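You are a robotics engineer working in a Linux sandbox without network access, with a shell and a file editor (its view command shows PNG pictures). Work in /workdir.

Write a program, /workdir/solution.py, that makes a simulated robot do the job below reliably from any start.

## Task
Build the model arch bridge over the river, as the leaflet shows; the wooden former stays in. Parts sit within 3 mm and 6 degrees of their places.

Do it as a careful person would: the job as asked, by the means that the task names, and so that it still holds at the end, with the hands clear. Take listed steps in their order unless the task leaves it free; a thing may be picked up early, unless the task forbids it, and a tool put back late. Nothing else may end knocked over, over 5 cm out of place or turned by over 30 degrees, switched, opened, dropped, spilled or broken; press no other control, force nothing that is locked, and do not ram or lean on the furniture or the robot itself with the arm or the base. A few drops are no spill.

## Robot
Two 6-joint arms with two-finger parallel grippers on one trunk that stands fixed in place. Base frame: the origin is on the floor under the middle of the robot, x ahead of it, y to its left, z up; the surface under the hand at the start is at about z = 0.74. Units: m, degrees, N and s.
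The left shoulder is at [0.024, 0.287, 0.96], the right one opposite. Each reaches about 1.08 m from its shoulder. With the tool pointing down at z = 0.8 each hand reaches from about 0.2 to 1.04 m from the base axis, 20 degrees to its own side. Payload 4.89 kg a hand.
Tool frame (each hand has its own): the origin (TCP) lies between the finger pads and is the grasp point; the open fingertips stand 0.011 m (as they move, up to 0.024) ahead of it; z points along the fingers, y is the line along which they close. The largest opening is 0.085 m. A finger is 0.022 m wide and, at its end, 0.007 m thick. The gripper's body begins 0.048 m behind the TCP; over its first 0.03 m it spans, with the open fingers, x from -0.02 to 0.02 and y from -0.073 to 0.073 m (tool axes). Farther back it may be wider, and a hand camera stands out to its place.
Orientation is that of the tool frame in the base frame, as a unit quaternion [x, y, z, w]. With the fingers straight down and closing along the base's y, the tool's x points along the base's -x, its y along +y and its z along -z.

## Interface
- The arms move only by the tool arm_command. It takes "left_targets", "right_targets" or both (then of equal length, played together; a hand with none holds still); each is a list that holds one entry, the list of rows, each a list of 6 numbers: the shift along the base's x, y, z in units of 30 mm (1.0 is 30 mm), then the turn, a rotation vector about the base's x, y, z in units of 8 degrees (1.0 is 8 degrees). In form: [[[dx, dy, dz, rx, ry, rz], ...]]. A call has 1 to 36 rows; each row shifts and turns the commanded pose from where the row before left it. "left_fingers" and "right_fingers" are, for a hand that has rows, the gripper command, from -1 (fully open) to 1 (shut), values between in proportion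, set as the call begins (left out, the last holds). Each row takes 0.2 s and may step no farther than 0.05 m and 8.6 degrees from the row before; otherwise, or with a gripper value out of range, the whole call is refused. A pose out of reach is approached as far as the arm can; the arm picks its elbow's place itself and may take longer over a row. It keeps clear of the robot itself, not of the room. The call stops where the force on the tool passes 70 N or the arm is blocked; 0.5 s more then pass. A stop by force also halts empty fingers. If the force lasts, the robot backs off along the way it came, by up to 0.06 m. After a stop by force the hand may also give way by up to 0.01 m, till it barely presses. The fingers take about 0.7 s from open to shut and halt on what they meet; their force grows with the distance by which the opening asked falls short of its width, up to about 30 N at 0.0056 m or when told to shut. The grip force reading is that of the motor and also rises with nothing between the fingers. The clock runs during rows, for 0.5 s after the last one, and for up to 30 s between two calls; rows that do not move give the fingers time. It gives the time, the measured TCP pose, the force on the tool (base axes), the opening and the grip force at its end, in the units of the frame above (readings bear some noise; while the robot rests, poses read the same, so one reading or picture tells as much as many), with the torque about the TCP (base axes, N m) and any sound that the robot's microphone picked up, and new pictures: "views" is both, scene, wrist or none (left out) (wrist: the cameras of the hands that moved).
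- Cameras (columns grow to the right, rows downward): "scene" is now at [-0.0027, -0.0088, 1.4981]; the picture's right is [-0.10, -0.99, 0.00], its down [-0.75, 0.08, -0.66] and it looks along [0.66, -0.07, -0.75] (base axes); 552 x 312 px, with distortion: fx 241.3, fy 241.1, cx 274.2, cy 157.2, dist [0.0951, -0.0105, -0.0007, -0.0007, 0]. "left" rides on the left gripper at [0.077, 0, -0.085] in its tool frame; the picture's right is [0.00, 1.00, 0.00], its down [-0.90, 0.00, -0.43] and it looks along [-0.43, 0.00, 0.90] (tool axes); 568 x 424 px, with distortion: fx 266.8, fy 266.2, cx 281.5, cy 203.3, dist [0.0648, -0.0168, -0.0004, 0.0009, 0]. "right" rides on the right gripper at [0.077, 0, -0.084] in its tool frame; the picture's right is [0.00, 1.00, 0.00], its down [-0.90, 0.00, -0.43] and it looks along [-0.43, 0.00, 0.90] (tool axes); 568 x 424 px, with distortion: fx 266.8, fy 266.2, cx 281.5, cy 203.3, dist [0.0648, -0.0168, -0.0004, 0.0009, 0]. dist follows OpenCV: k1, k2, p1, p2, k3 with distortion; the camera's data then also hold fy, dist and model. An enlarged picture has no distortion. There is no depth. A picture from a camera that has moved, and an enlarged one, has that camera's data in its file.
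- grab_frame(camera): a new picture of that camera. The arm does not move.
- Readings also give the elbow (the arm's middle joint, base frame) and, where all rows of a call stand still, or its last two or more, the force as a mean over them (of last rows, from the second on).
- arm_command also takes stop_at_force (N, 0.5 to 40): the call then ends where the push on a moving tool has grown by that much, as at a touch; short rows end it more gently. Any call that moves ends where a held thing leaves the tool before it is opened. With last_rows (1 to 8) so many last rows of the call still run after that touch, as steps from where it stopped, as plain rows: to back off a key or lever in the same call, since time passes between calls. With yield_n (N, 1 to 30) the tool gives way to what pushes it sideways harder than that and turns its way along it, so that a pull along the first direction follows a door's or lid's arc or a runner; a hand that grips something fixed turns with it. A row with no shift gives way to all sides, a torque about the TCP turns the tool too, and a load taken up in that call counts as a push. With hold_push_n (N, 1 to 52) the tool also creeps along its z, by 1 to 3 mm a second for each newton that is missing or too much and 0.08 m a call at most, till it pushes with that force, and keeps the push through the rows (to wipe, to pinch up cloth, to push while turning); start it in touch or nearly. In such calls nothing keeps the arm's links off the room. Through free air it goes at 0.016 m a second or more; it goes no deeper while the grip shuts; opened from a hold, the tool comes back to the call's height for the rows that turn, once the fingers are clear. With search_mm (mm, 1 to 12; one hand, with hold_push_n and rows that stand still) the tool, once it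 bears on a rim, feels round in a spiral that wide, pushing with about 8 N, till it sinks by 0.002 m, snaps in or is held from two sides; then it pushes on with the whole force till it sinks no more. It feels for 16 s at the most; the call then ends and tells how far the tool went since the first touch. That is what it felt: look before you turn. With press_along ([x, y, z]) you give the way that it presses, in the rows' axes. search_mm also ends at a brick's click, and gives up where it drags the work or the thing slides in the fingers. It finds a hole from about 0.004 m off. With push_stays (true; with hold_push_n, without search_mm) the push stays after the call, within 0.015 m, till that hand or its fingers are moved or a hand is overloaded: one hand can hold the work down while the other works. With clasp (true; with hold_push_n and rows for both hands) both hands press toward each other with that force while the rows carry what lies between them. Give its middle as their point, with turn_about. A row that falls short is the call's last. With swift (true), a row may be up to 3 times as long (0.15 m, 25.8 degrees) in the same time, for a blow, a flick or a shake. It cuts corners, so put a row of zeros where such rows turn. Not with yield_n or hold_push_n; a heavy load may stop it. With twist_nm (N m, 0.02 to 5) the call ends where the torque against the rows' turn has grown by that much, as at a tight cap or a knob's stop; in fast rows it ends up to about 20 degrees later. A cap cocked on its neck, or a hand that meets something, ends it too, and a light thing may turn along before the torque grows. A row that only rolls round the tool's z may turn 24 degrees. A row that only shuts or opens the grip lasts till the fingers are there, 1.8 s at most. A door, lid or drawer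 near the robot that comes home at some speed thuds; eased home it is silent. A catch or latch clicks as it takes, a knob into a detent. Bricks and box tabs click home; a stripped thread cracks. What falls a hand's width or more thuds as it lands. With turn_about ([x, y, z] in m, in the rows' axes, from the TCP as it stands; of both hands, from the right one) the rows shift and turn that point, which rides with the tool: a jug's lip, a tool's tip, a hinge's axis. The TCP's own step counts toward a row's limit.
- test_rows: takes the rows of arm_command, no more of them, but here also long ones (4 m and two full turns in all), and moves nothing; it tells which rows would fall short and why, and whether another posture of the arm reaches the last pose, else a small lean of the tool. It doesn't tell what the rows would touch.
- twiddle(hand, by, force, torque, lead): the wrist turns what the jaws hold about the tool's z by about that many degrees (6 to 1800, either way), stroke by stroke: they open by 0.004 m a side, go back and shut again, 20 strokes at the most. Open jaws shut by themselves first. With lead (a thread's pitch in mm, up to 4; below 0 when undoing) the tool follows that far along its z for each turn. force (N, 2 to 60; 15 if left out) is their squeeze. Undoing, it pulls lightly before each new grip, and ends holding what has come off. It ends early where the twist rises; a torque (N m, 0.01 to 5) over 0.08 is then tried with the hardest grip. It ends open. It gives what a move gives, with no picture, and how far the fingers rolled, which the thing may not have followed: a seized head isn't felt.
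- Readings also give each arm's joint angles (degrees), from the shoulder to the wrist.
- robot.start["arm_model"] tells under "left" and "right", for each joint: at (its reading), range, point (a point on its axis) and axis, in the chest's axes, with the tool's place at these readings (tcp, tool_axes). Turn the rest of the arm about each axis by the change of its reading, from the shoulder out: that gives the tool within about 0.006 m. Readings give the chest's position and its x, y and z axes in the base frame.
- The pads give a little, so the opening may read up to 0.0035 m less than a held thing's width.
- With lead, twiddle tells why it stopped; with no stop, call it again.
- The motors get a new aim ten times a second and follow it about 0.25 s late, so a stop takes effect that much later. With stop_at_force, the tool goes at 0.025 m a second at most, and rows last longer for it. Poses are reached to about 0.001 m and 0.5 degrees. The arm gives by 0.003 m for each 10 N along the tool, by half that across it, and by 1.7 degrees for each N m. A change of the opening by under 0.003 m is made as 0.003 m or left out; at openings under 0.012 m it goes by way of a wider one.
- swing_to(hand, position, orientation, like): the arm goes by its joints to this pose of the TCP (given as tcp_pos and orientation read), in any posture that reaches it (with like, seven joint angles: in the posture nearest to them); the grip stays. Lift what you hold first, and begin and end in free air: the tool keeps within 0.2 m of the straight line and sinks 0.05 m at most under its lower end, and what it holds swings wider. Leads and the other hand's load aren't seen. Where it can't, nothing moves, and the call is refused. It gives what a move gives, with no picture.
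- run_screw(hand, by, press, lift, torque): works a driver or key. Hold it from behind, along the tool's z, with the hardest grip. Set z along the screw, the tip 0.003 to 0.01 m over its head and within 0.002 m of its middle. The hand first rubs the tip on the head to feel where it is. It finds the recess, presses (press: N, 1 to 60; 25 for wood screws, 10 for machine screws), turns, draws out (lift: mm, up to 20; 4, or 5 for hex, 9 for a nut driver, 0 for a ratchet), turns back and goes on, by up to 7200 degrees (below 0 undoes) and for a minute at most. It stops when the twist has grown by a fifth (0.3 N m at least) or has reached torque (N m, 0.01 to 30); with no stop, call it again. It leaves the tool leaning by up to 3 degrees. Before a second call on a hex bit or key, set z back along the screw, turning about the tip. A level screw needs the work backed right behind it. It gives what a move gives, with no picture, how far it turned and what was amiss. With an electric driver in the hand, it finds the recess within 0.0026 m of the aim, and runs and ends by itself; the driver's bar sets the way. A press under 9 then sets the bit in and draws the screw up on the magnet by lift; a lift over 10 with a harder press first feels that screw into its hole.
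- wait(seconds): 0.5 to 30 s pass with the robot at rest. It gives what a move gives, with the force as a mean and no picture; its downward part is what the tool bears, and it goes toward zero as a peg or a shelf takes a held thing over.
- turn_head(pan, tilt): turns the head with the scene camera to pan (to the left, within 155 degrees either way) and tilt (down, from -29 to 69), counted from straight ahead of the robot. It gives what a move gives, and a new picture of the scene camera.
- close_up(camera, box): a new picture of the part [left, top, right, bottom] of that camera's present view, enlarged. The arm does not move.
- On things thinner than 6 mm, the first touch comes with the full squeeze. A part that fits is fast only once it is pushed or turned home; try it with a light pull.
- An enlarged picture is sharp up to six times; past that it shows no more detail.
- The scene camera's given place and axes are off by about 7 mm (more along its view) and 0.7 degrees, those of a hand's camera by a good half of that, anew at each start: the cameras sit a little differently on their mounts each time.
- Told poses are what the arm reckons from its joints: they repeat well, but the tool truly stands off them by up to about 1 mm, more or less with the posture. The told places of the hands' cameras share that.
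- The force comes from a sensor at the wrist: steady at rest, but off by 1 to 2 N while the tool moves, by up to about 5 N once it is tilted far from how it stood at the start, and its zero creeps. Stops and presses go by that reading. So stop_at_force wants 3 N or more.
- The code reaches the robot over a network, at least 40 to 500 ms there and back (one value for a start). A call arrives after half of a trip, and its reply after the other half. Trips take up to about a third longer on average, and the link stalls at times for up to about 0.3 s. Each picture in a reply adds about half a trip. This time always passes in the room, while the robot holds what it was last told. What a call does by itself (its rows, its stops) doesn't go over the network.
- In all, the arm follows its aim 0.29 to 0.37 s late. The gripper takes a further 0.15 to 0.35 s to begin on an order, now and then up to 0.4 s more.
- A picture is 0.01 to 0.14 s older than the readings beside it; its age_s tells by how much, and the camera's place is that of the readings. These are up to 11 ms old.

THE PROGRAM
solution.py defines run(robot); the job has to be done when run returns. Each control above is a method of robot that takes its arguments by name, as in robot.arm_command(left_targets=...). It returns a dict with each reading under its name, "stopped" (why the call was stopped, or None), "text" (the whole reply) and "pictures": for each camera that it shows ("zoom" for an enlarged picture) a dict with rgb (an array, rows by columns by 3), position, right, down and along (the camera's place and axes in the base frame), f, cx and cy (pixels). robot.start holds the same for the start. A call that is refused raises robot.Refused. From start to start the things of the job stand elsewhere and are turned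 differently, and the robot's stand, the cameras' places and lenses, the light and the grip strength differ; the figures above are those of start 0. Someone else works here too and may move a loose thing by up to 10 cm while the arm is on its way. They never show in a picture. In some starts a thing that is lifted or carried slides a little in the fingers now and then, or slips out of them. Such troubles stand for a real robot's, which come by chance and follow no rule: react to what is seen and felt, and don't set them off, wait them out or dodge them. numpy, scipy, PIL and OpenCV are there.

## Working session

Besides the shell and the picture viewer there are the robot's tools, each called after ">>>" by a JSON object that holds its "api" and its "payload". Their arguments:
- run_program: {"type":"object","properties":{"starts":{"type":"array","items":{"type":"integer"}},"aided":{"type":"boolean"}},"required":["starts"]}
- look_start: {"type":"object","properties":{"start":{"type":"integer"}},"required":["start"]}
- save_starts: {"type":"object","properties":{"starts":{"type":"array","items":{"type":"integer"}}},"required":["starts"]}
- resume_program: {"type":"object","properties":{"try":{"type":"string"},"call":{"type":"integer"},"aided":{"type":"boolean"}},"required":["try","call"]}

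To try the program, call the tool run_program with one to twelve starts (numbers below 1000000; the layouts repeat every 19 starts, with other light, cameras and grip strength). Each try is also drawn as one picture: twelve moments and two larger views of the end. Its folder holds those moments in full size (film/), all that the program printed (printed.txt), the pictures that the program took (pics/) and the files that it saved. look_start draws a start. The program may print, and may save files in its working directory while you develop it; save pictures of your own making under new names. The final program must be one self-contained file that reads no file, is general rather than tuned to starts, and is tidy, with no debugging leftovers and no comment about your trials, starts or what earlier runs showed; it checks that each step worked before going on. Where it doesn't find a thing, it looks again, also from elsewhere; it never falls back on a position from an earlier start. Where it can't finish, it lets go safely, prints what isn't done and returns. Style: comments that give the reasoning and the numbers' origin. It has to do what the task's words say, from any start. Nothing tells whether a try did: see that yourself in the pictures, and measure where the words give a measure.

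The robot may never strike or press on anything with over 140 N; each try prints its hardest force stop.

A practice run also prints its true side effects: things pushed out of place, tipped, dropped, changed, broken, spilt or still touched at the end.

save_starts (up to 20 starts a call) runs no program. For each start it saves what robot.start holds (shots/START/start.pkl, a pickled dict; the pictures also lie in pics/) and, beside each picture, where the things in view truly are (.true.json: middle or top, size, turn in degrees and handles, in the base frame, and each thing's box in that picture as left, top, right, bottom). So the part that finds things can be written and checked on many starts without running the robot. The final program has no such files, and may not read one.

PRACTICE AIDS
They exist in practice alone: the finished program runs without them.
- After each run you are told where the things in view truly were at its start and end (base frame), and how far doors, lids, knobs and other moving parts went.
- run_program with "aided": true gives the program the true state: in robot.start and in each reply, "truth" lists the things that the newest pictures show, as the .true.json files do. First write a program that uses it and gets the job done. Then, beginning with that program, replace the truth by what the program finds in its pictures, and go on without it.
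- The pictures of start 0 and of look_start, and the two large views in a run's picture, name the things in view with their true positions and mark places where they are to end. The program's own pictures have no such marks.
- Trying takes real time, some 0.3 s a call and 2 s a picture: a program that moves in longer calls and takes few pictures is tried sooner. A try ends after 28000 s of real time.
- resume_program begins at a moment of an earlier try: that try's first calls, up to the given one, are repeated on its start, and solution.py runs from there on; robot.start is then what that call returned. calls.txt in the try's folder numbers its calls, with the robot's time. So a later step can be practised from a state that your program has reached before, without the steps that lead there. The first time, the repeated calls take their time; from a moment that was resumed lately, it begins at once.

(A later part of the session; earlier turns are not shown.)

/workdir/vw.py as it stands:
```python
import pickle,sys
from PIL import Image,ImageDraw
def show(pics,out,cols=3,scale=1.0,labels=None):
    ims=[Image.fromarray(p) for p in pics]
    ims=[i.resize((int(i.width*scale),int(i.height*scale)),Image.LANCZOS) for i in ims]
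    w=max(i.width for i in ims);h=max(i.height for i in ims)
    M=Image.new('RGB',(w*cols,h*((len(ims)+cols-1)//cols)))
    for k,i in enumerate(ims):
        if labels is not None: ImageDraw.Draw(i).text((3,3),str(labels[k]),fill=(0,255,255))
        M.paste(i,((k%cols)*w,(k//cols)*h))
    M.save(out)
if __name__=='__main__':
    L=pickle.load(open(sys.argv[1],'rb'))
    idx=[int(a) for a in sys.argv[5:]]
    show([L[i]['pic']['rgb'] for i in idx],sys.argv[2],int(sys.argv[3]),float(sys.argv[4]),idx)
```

>>> {"api": "run_program", "payload": {"starts": [76,77,78,79,80,81], "aided": false}}

```text
start 76: the program ran to its end; ended at 902 s after 359 calls; force stops 0; side effects: none; picture: runs/029_start76/film.png
truly, at the start (base frame, m): brick abutment middle [0.473, 0.123, 0.765], turned 152.0 degrees; curved brick spandrel middle [0.68, 0.181, 0.763], turned 87.0 degrees; brick abutment middle [0.565, -0.105, 0.765], turned -105.0 degrees; curved brick spandrel middle [0.678, -0.23, 0.763], turned 115.0 degrees; wooden arch former middle [0.78, 0.179, 0.77], turned -20.0 degrees; brick arch segment middle [0.594, 0.007, 0.749], turned 33.0 degrees; brick arch segment middle [0.601, -0.184, 0.749], turned 153.0 degrees; brick arch segment middle [0.511, -0.005, 0.749], turned -88.0 degrees; brick arch segment middle [0.592, 0.194, 0.749], turned 162.0 degrees; keystone middle [0.617, 0.092, 0.749], turned -25.0 degrees; road deck middle [0.83, -0.026, 0.746], turned -93.0 degrees; parapet wall middle [0.744, 0.27, 0.751], turned -6.0 degrees; parapet wall middle [0.789, -0.354, 0.751], turned -11.0 degrees; model poplar tree middle [0.89, -0.173, 0.791], turned 177.0 degrees; model poplar tree middle [0.571, -0.252, 0.791], turned 131.0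 degrees; plastered partition middle [0.611, -0.433, 0.79], turned -90.0 degrees
truly, at the end (base frame, m): brick abutment middle [0.706, 0.05, 0.773], turned 90.0 degrees; curved brick spandrel middle [0.707, 0.038, 0.815], turned 90.0 degrees; brick abutment middle [0.706, -0.11, 0.773], turned -90.0 degrees; curved brick spandrel middle [0.706, -0.099, 0.815], turned -90.0 degrees; wooden arch former middle [0.706, -0.03, 0.78], turned -90.0 degrees; brick arch segment middle [0.707, 0.018, 0.797], turned 90.0 degrees; brick arch segment middle [0.705, -0.004, 0.813], turned -90.0 degrees; brick arch segment middle [0.706, -0.079, 0.797], turned -90.0 degrees; brick arch segment middle [0.705, -0.057, 0.813], turned 90.0 degrees; keystone middle [0.706, -0.03, 0.819], turned -90.0 degrees; road deck middle [0.706, -0.03, 0.834], turned -90.0 degrees; parapet wall middle [0.726, -0.03, 0.846], turned -91.0 degrees; parapet wall middle [0.686, -0.031, 0.846], turned -90.0 degrees; model poplar tree middle [0.76, 0.062, 0.795], turned -170.0 degrees; model poplar tree middle [0.759, -0.122, 0.795], turned -156.0 degrees; door panel middle [0.611, -0.523, 0.775], turned -90.0 degrees
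Setback: the fingers didn't shut on the tree's width.

start 77: the program ran to its end; ended at 990 s after 386 calls; force stops 0; side effects: none; picture: runs/029_start77/film.png
truly, at the start (base frame, m): brick abutment middle [0.61, 0.156, 0.765], turned 146.0 degrees; curved brick spandrel middle [0.767, 0.154, 0.763], turned 5.0 degrees; brick abutment middle [0.441, -0.334, 0.765], turned 38.0 degrees; curved brick spandrel middle [0.673, -0.265, 0.763], turned 105.0 degrees; wooden arch former middle [0.74, 0.221, 0.77], turned 6.0 degrees; brick arch segment middle [0.448, -0.159, 0.749], turned 133.0 degrees; brick arch segment middle [0.542, -0.059, 0.749], turned 10.0 degrees; brick arch segment middle [0.529, 0.122, 0.749], turned 105.0 degrees; brick arch segment middle [0.479, -0.01, 0.749], turned 98.0 degrees; keystone middle [0.549, -0.177, 0.749], turned 37.0 degrees; road deck middle [0.784, -0.019, 0.746], turned -86.0 degrees; parapet wall middle [0.683, 0.267, 0.751], turned 3.0 degrees; parapet wall middle [0.778, -0.363, 0.751], turned 179.0 degrees; model poplar tree middle [0.592, -0.243, 0.791], turned 99.0 degrees; model poplar tree middle [0.797, -0.218, 0.791], turned -81.0 degrees; brick gable middle [0.63, -0.433, 0.79], turned -90.0 degrees
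truly, at the end (base frame, m): brick abutment middle [0.656, 0.05, 0.773], turned 90.0 degrees; curved brick spandrel middle [0.656, 0.038, 0.815], turned 90.0 degrees; brick abutment middle [0.656, -0.11, 0.773], turned -90.0 degrees; curved brick spandrel middle [0.656, -0.099, 0.815], turned -90.0 degrees; wooden arch former middle [0.656, -0.031, 0.78], turned -90.0 degrees; brick arch segment middle [0.657, -0.079, 0.797], turned -90.0 degrees; brick arch segment middle [0.656, 0.018, 0.797], turned 90.0 degrees; brick arch segment middle [0.656, -0.004, 0.813], turned -90.0 degrees; brick arch segment middle [0.656, -0.057, 0.813], turned 90.0 degrees; keystone middle [0.655, -0.031, 0.819], turned 90.0 degrees; road deck middle [0.656, -0.03, 0.834], turned -90.0 degrees; parapet wall middle [0.676, -0.03, 0.846], turned -90.0 degrees; parapet wall middle [0.636, -0.031, 0.846], turned 90.0 degrees; model poplar tree middle [0.71, -0.122, 0.795], turned -78.0 degrees; model poplar tree middle [0.709, 0.062, 0.795], turned 101.0 degrees; door panel middle [0.561, -0.523, 0.775], turned -90.0 degrees
Setback: the arch segment is no longer in the fingers.

start 78: the program ran to its end; ended at 1459 s after 551 calls; force stops 0; side effects: none; picture: runs/029_start78/film.png
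truly, at the start (base frame, m): brick abutment middle [0.528, 0.152, 0.765], turned -94.0 degrees; curved brick spandrel middle [0.737, 0.322, 0.763], turned 107.0 degrees; brick abutment middle [0.635, -0.05, 0.765], turned 92.0 degrees; curved brick spandrel middle [0.711, -0.091, 0.763], turned -84.0 degrees; wooden arch former middle [0.84, 0.353, 0.77], turned -179.0 degrees; brick arch segment middle [0.552, 0.387, 0.749], turned 31.0 degrees; brick arch segment middle [0.63, 0.293, 0.749], turned -175.0 degrees; brick arch segment middle [0.607, 0.068, 0.749], turned 101.0 degrees; brick arch segment middle [0.557, -0.022, 0.749], turned -153.0 degrees; keystone middle [0.505, 0.277, 0.749], turned 94.0 degrees; road deck middle [0.843, 0.178, 0.746], turned 98.0 degrees; parapet wall middle [0.812, 0.409, 0.751], turned -10.0 degrees; parapet wall middle [0.767, -0.186, 0.751], turned -4.0 degrees; model poplar tree middle [0.497, -0.088, 0.791], turned -9.0 degrees; model poplar tree middle [0.585, 0.162, 0.791], turned 10.0 degrees; plastered partition middle [0.611, -0.283, 0.79], turned -90.0 degrees
truly, at the end (base frame, m): brick abutment middle [0.705, 0.2, 0.773], turned 90.0 degrees; curved brick spandrel middle [0.706, 0.052, 0.815], turned -90.0 degrees; brick abutment middle [0.706, 0.04, 0.773], turned -90.0 degrees; curved brick spandrel middle [0.706, 0.188, 0.815], turned 90.0 degrees; wooden arch former middle [0.706, 0.12, 0.78], turned 90.0 degrees; brick arch segment middle [0.707, 0.071, 0.797], turned 90.0 degrees; brick arch segment middle [0.705, 0.093, 0.813], turned 90.0 degrees; brick arch segment middle [0.706, 0.147, 0.813], turned -90.0 degrees; brick arch segment middle [0.706, 0.168, 0.797], turned 90.0 degrees; keystone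 middle [0.707, 0.12, 0.819], turned -90.0 degrees; road deck middle [0.706, 0.119, 0.834], turned -90.0 degrees; parapet wall middle [0.726, 0.119, 0.846], turned -90.0 degrees; parapet wall middle [0.686, 0.119, 0.846], turned -90.0 degrees; model poplar tree middle [0.759, 0.028, 0.795], turned -116.0 degrees; door panel middle [0.611, -0.373, 0.775], turned -90.0 degrees; goods shed base middle [0.695, -0.55, 0.75], turned -90.0 degrees
Setback: the arch segment isn't where it was thought to be.
Setback: the tree is no longer in the fingers.
Setback: the tree isn't where it was thought to be.

start 79: the program ran to its end; ended at 979 s after 371 calls; force stops 0; side effects: none; picture: runs/029_start79/film.png
truly, at the start (base frame, m): brick abutment middle [0.495, 0.154, 0.765], turned -21.0 degrees; curved brick spandrel middle [0.653, 0.236, 0.763], turned 15.0 degrees; brick abutment middle [0.542, -0.09, 0.765], turned 42.0 degrees; curved brick spandrel middle [0.67, -0.191, 0.763], turned -72.0 degrees; wooden arch former middle [0.822, 0.306, 0.77], turned -91.0 degrees; brick arch segment middle [0.597, 0.128, 0.749], turned 107.0 degrees; brick arch segment middle [0.521, 0.039, 0.749], turned 153.0 degrees; brick arch segment middle [0.825, 0.209, 0.749], turned -60.0 degrees; brick arch segment middle [0.572, -0.19, 0.749], turned 52.0 degrees; keystone middle [0.622, -0.033, 0.749], turned -44.0 degrees; road deck middle [0.844, -0.003, 0.746], turned -83.0 degrees; parapet wall middle [0.582, 0.314, 0.751], turned 7.0 degrees; parapet wall middle [0.49, -0.264, 0.751], turned 11.0 degrees; model poplar tree middle [0.854, -0.218, 0.791], turned 134.0 degrees; model poplar tree middle [0.852, -0.297, 0.791], turned 47.0 degrees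; brick gable middle [0.68, -0.383, 0.79], turned -90.0 degrees
truly, at the end (base frame, m): brick abutment middle [0.706, 0.1, 0.773], turned 90.0 degrees; curved brick spandrel middle [0.706, 0.088, 0.815], turned 90.0 degrees; brick abutment middle [0.706, -0.06, 0.773], turned -90.0 degrees; curved brick spandrel middle [0.706, -0.048, 0.815], turned -90.0 degrees; wooden arch former middle [0.706, 0.02, 0.78], turned -90.0 degrees; brick arch segment middle [0.705, -0.029, 0.797], turned -90.0 degrees; brick arch segment middle [0.707, 0.046, 0.813], turned -90.0 degrees; brick arch segment middle [0.707, 0.068, 0.797], turned 90.0 degrees; brick arch segment middle [0.707, -0.007, 0.813], turned -90.0 degrees; keystone middle [0.706, 0.019, 0.819], turned 90.0 degrees; road deck middle [0.706, 0.02, 0.834], turned -90.0 degrees; parapet wall middle [0.726, 0.02, 0.846], turned -90.0 degrees; parapet wall middle [0.686, 0.021, 0.846], turned 90.0 degrees; model poplar tree middle [0.759, -0.072, 0.795], turned 89.0 degrees; model poplar tree middle [0.76, 0.112, 0.795], turned 179.0 degrees; door panel middle [0.611, -0.473, 0.775], turned -90.0 degrees
Setback: the abutment is no longer in the fingers.
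Setback: the arch segment lies a little elsewhere.
Setback: the deck is no longer in the fingers.

start 80: the program ran to its end; ended at 997 s after 360 calls; force stops 0; side effects: none; picture: runs/029_start80/film.png
truly, at the start (base frame, m): brick abutment middle [0.701, 0.207, 0.765], turned 96.0 degrees; curved brick spandrel middle [0.784, 0.176, 0.763], turned 107.0 degrees; brick abutment middle [0.686, -0.23, 0.765], turned 24.0 degrees; curved brick spandrel middle [0.796, -0.223, 0.763], turned 15.0 degrees; wooden arch former middle [0.612, -0.026, 0.77], turned -173.0 degrees; brick arch segment middle [0.863, 0.132, 0.749], turned -9.0 degrees; brick arch segment middle [0.736, -0.364, 0.749], turned -98.0 degrees; brick arch segment middle [0.57, 0.145, 0.749], turned -131.0 degrees; brick arch segment middle [0.601, -0.274, 0.749], turned 49.0 degrees; keystone middle [0.634, 0.042, 0.749], turned -56.0 degrees; road deck middle [0.941, 0.101, 0.746], turned -88.0 degrees; parapet wall middle [0.866, 0.266, 0.751], turned 11.0 degrees; parapet wall middle [0.88, -0.33, 0.751], turned 0.0 degrees; model poplar tree middle [0.62, -0.098, 0.791], turned -5.0 degrees; model poplar tree middle [0.932, -0.159, 0.791], turned 171.0 degrees; plastered partition middle [0.711, -0.433, 0.79], turned -90.0 degrees
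truly, at the end (base frame, m): brick abutment middle [0.806, 0.05, 0.773], turned 90.0 degrees; curved brick spandrel middle [0.806, 0.038, 0.815], turned 90.0 degrees; brick abutment middle [0.806, -0.11, 0.773], turned -90.0 degrees; curved brick spandrel middle [0.806, -0.098, 0.815], turned -90.0 degrees; wooden arch former middle [0.806, -0.03, 0.78], turned 90.0 degrees; brick arch segment middle [0.806, -0.003, 0.813], turned 90.0 degrees; brick arch segment middle [0.805, -0.057, 0.813], turned -90.0 degrees; brick arch segment middle [0.806, 0.018, 0.797], turned 90.0 degrees; brick arch segment middle [0.804, -0.079, 0.797], turned 90.0 degrees; keystone middle [0.807, -0.03, 0.819], turned 90.0 degrees; road deck middle [0.806, -0.031, 0.834], turned -90.0 degrees; parapet wall middle [0.786, -0.03, 0.846], turned 90.0 degrees; parapet wall middle [0.826, -0.03, 0.846], turned 90.0 degrees; model poplar tree middle [0.859, 0.062, 0.795], turned 10.0 degrees; model poplar tree middle [0.86, -0.123, 0.795], turned -28.0 degrees; door panel middle [0.711, -0.523, 0.775], turned -90.0 degrees
Setback: the arch segment isn't where it was thought to be.

start 81: the program ran to its end; ended at 959 s after 344 calls; force stops 0; side effects: none; picture: runs/029_start81/film.png
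truly, at the start (base frame, m): brick abutment middle [0.719, 0.262, 0.765], turned 16.0 degrees; curved brick spandrel middle [0.819, 0.219, 0.763], turned 87.0 degrees; brick abutment middle [0.616, -0.204, 0.765], turned -155.0 degrees; curved brick spandrel middle [0.806, -0.203, 0.763], turned 70.0 degrees; wooden arch former middle [0.889, 0.212, 0.77], turned -86.0 degrees; brick arch segment middle [0.958, 0.235, 0.749], turned -26.0 degrees; brick arch segment middle [0.689, -0.113, 0.749], turned 152.0 degrees; brick arch segment middle [0.575, 0.203, 0.749], turned 87.0 degrees; brick arch segment middle [0.734, -0.032, 0.749], turned -10.0 degrees; keystone middle [0.663, 0.097, 0.749], turned 93.0 degrees; road deck middle [0.937, 0.026, 0.746], turned -94.0 degrees; parapet wall middle [0.904, 0.307, 0.751], turned 6.0 degrees; parapet wall middle [0.98, -0.252, 0.751], turned 17.0 degrees; model poplar tree middle [0.735, 0.094, 0.791], turned 157.0 degrees; model poplar tree middle [0.615, 0.038, 0.791], turned 67.0 degrees; plastered partition middle [0.711, -0.383, 0.79], turned -90.0 degrees
truly, at the end (base frame, m): brick abutment middle [0.806, 0.1, 0.773], turned 90.0 degrees; curved brick spandrel middle [0.806, 0.088, 0.815], turned 90.0 degrees; brick abutment middle [0.806, -0.06, 0.773], turned -90.0 degrees; curved brick spandrel middle [0.806, -0.048, 0.815], turned -90.0 degrees; wooden arch former middle [0.806, 0.02, 0.78], turned 90.0 degrees; brick arch segment middle [0.805, 0.047, 0.813], turned 90.0 degrees; brick arch segment middle [0.807, -0.028, 0.797], turned 90.0 degrees; brick arch segment middle [0.806, -0.007, 0.813], turned 90.0 degrees; brick arch segment middle [0.806, 0.068, 0.797], turned 90.0 degrees; keystone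 middle [0.806, 0.02, 0.819], turned 90.0 degrees; road deck middle [0.805, 0.019, 0.834], turned -90.0 degrees; parapet wall middle [0.785, 0.02, 0.846], turned 90.0 degrees; parapet wall middle [0.825, 0.02, 0.846], turned 90.0 degrees; model poplar tree middle [0.859, 0.111, 0.795], turned -3.0 degrees; model poplar tree middle [0.859, -0.072, 0.795], turned 116.0 degrees; door panel middle [0.711, -0.473, 0.775], turned -90.0 degrees
```

View /workdir/runs/029_start78/film.png

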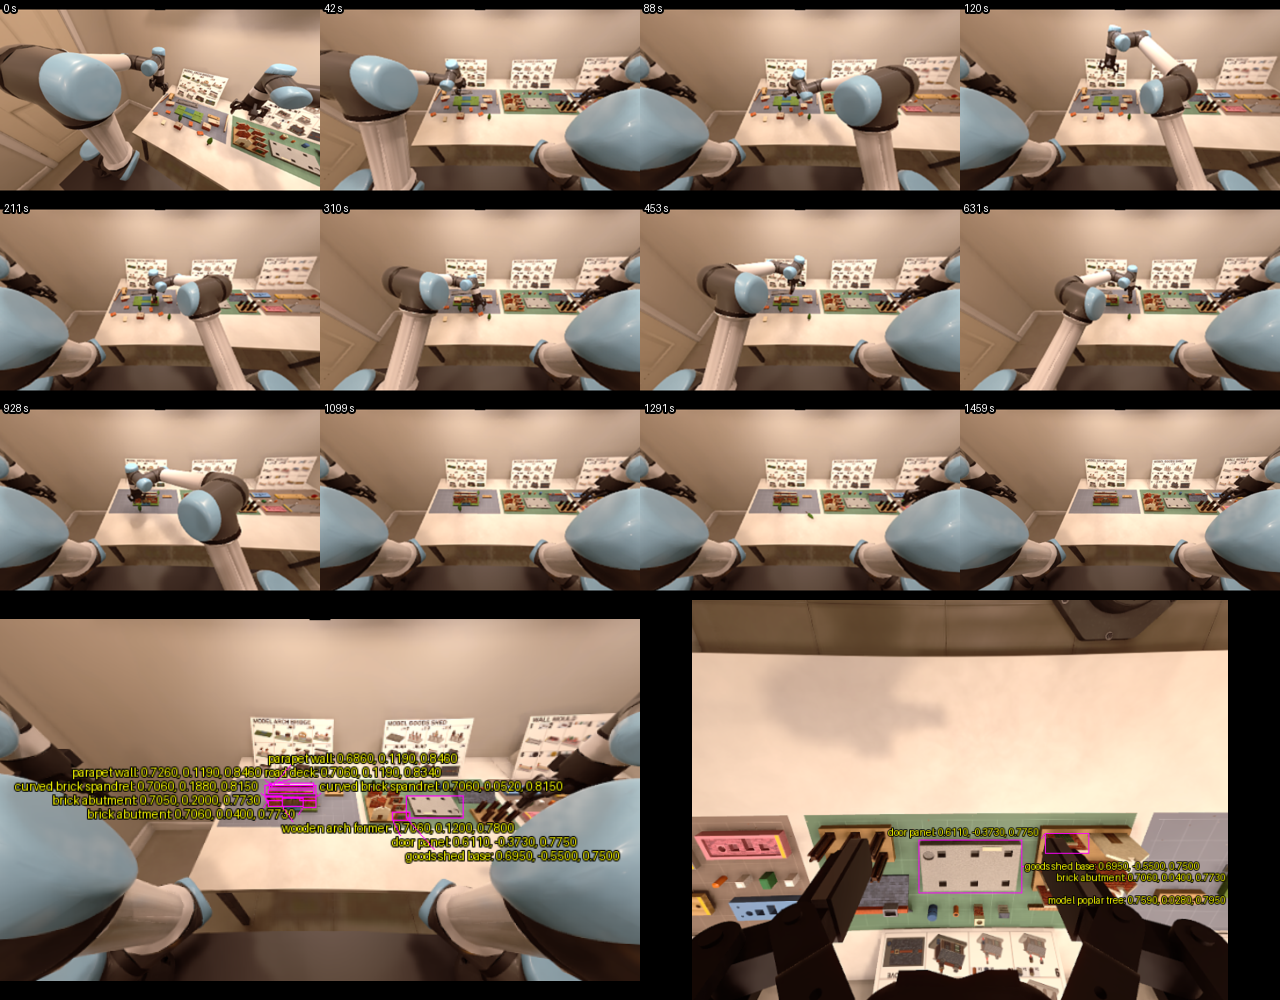

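```bash
cd /workdir && cmp solution.py v/final_027.py && for s in 76 77 78 79 80 81; do echo == $s; cat runs/029_start$s/printed.txt; done; ls runs/029_start78 runs/029_start78/film
```

```text
== 76
Setback: the fingers didn't shut on the tree's width.
== 77
Setback: the arch segment is no longer in the fingers.
== 78
Setback: the arch segment isn't where it was thought to be.
Setback: the tree is no longer in the fingers.
Setback: the tree isn't where it was thought to be.
== 79
Setback: the abutment is no longer in the fingers.
Setback: the arch segment lies a little elsewhere.
Setback: the deck is no longer in the fingers.
== 80
Setback: the arch segment isn't where it was thought to be.
== 81
runs/029_start78:
calls.txt
film
film.png
pics
printed.txt
solution.py

runs/029_start78/film:
00_0s.png
01_42s.png
02_88s.png
03_120s.png
04_211s.png
05_310s.png
06_453s.png
07_631s.png
08_928s.png
09_1099s.png
10_1291s.png
11_1459s.png
```

```bash
cd /workdir && cat t38.py | head -40; ls runs/029_start78/pics | grep png | tail -14; tail -40 runs/029_start78/calls.txt | cut -c1-170
```

```text
# t38.py run cols scale n... : the program's own pictures
import sys,glob,json,numpy as np
from PIL import Image
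from vw import show
d=glob.glob('runs/'+sys.argv[1]+'*')[0]
if len(sys.argv)==2 or sys.argv[2]=='-':
    a,b=(int(x) for x in sys.argv[3:5]) if len(sys.argv)>2 else (0,9999)
    o=[]
    for f in sorted(glob.glob(d+'/pics/*_zoom.json'),key=lambda f:int(f.split('/')[-1].split('_')[0])):
        n=int(f.split('/')[-1].split('_')[0]);j=json.load(open(f));p=np.array(j['position'])*1000;al=np.array(j['along'])
        if a<=n<=b and p[2]<1400: o.append('%d:%d,%d,h%d'%(n,*(p+al*(760-p[2])/al[2])[:2],p[2]-740))
    print(*o)
else:
    show([np.array(Image.open(glob.glob(f'{d}/pics/{int(n):03d}_zoom.png')[0]).convert('RGB')) for n in sys.argv[4:]],'v/o.png',int(sys.argv[2]),float(sys.argv[3]),sys.argv[4:])
580_zoom.png
581_zoom.png
588_zoom.png
589_zoom.png
592_zoom.png
593_zoom.png
594_zoom.png
595_zoom.png
598_zoom.png
599_zoom.png
600_zoom.png
601_zoom.png
603_zoom.png
604_zoom.png
512 1366.1 s arm_command
513 1368.4 s arm_command
514 1370.4 s arm_command
515 1371.9 s arm_command
516 1372.0 s close_up
517 1372.2 s close_up
518 1383.4 s arm_command
519 1384.3 s arm_command
520 1392.9 s arm_command
521 1394.1 s arm_command
522 1394.2 s close_up
523 1395.6 s arm_command
524 1398.3 s arm_command
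525 1400.5 s arm_command
526 1410.5 s arm_command
527 1413.2 s arm_command
528 1413.4 s close_up
529 1413.5 s close_up
530 1415.7 s arm_command
531 1421.3 s arm_command
532 1422.2 s arm_command
533 1424.4 s arm_command
534 1426.5 s arm_command
535 1428.0 s arm_command
536 1428.1 s close_up
537 1428.2 s close_up
538 1436.6 s arm_command
539 1436.7 s close_up
540 1436.9 s close_up
541 1437.1 s close_up
542 1437.2 s close_up
543 1443.2 s arm_command
544 1451.0 s arm_command
545 1451.1 s close_up
546 1451.2 s close_up
547 1451.4 s close_up
548 1451.6 s close_up
549 1459.0 s arm_command
550 1459.1 s close_up
551 1459.3 s close_up
```

```bash
cd /workdir && python3 t38.py 029_start78 3 0.7 592 593 594 595 598 599 600 601 603
```

```text
(no output)
```

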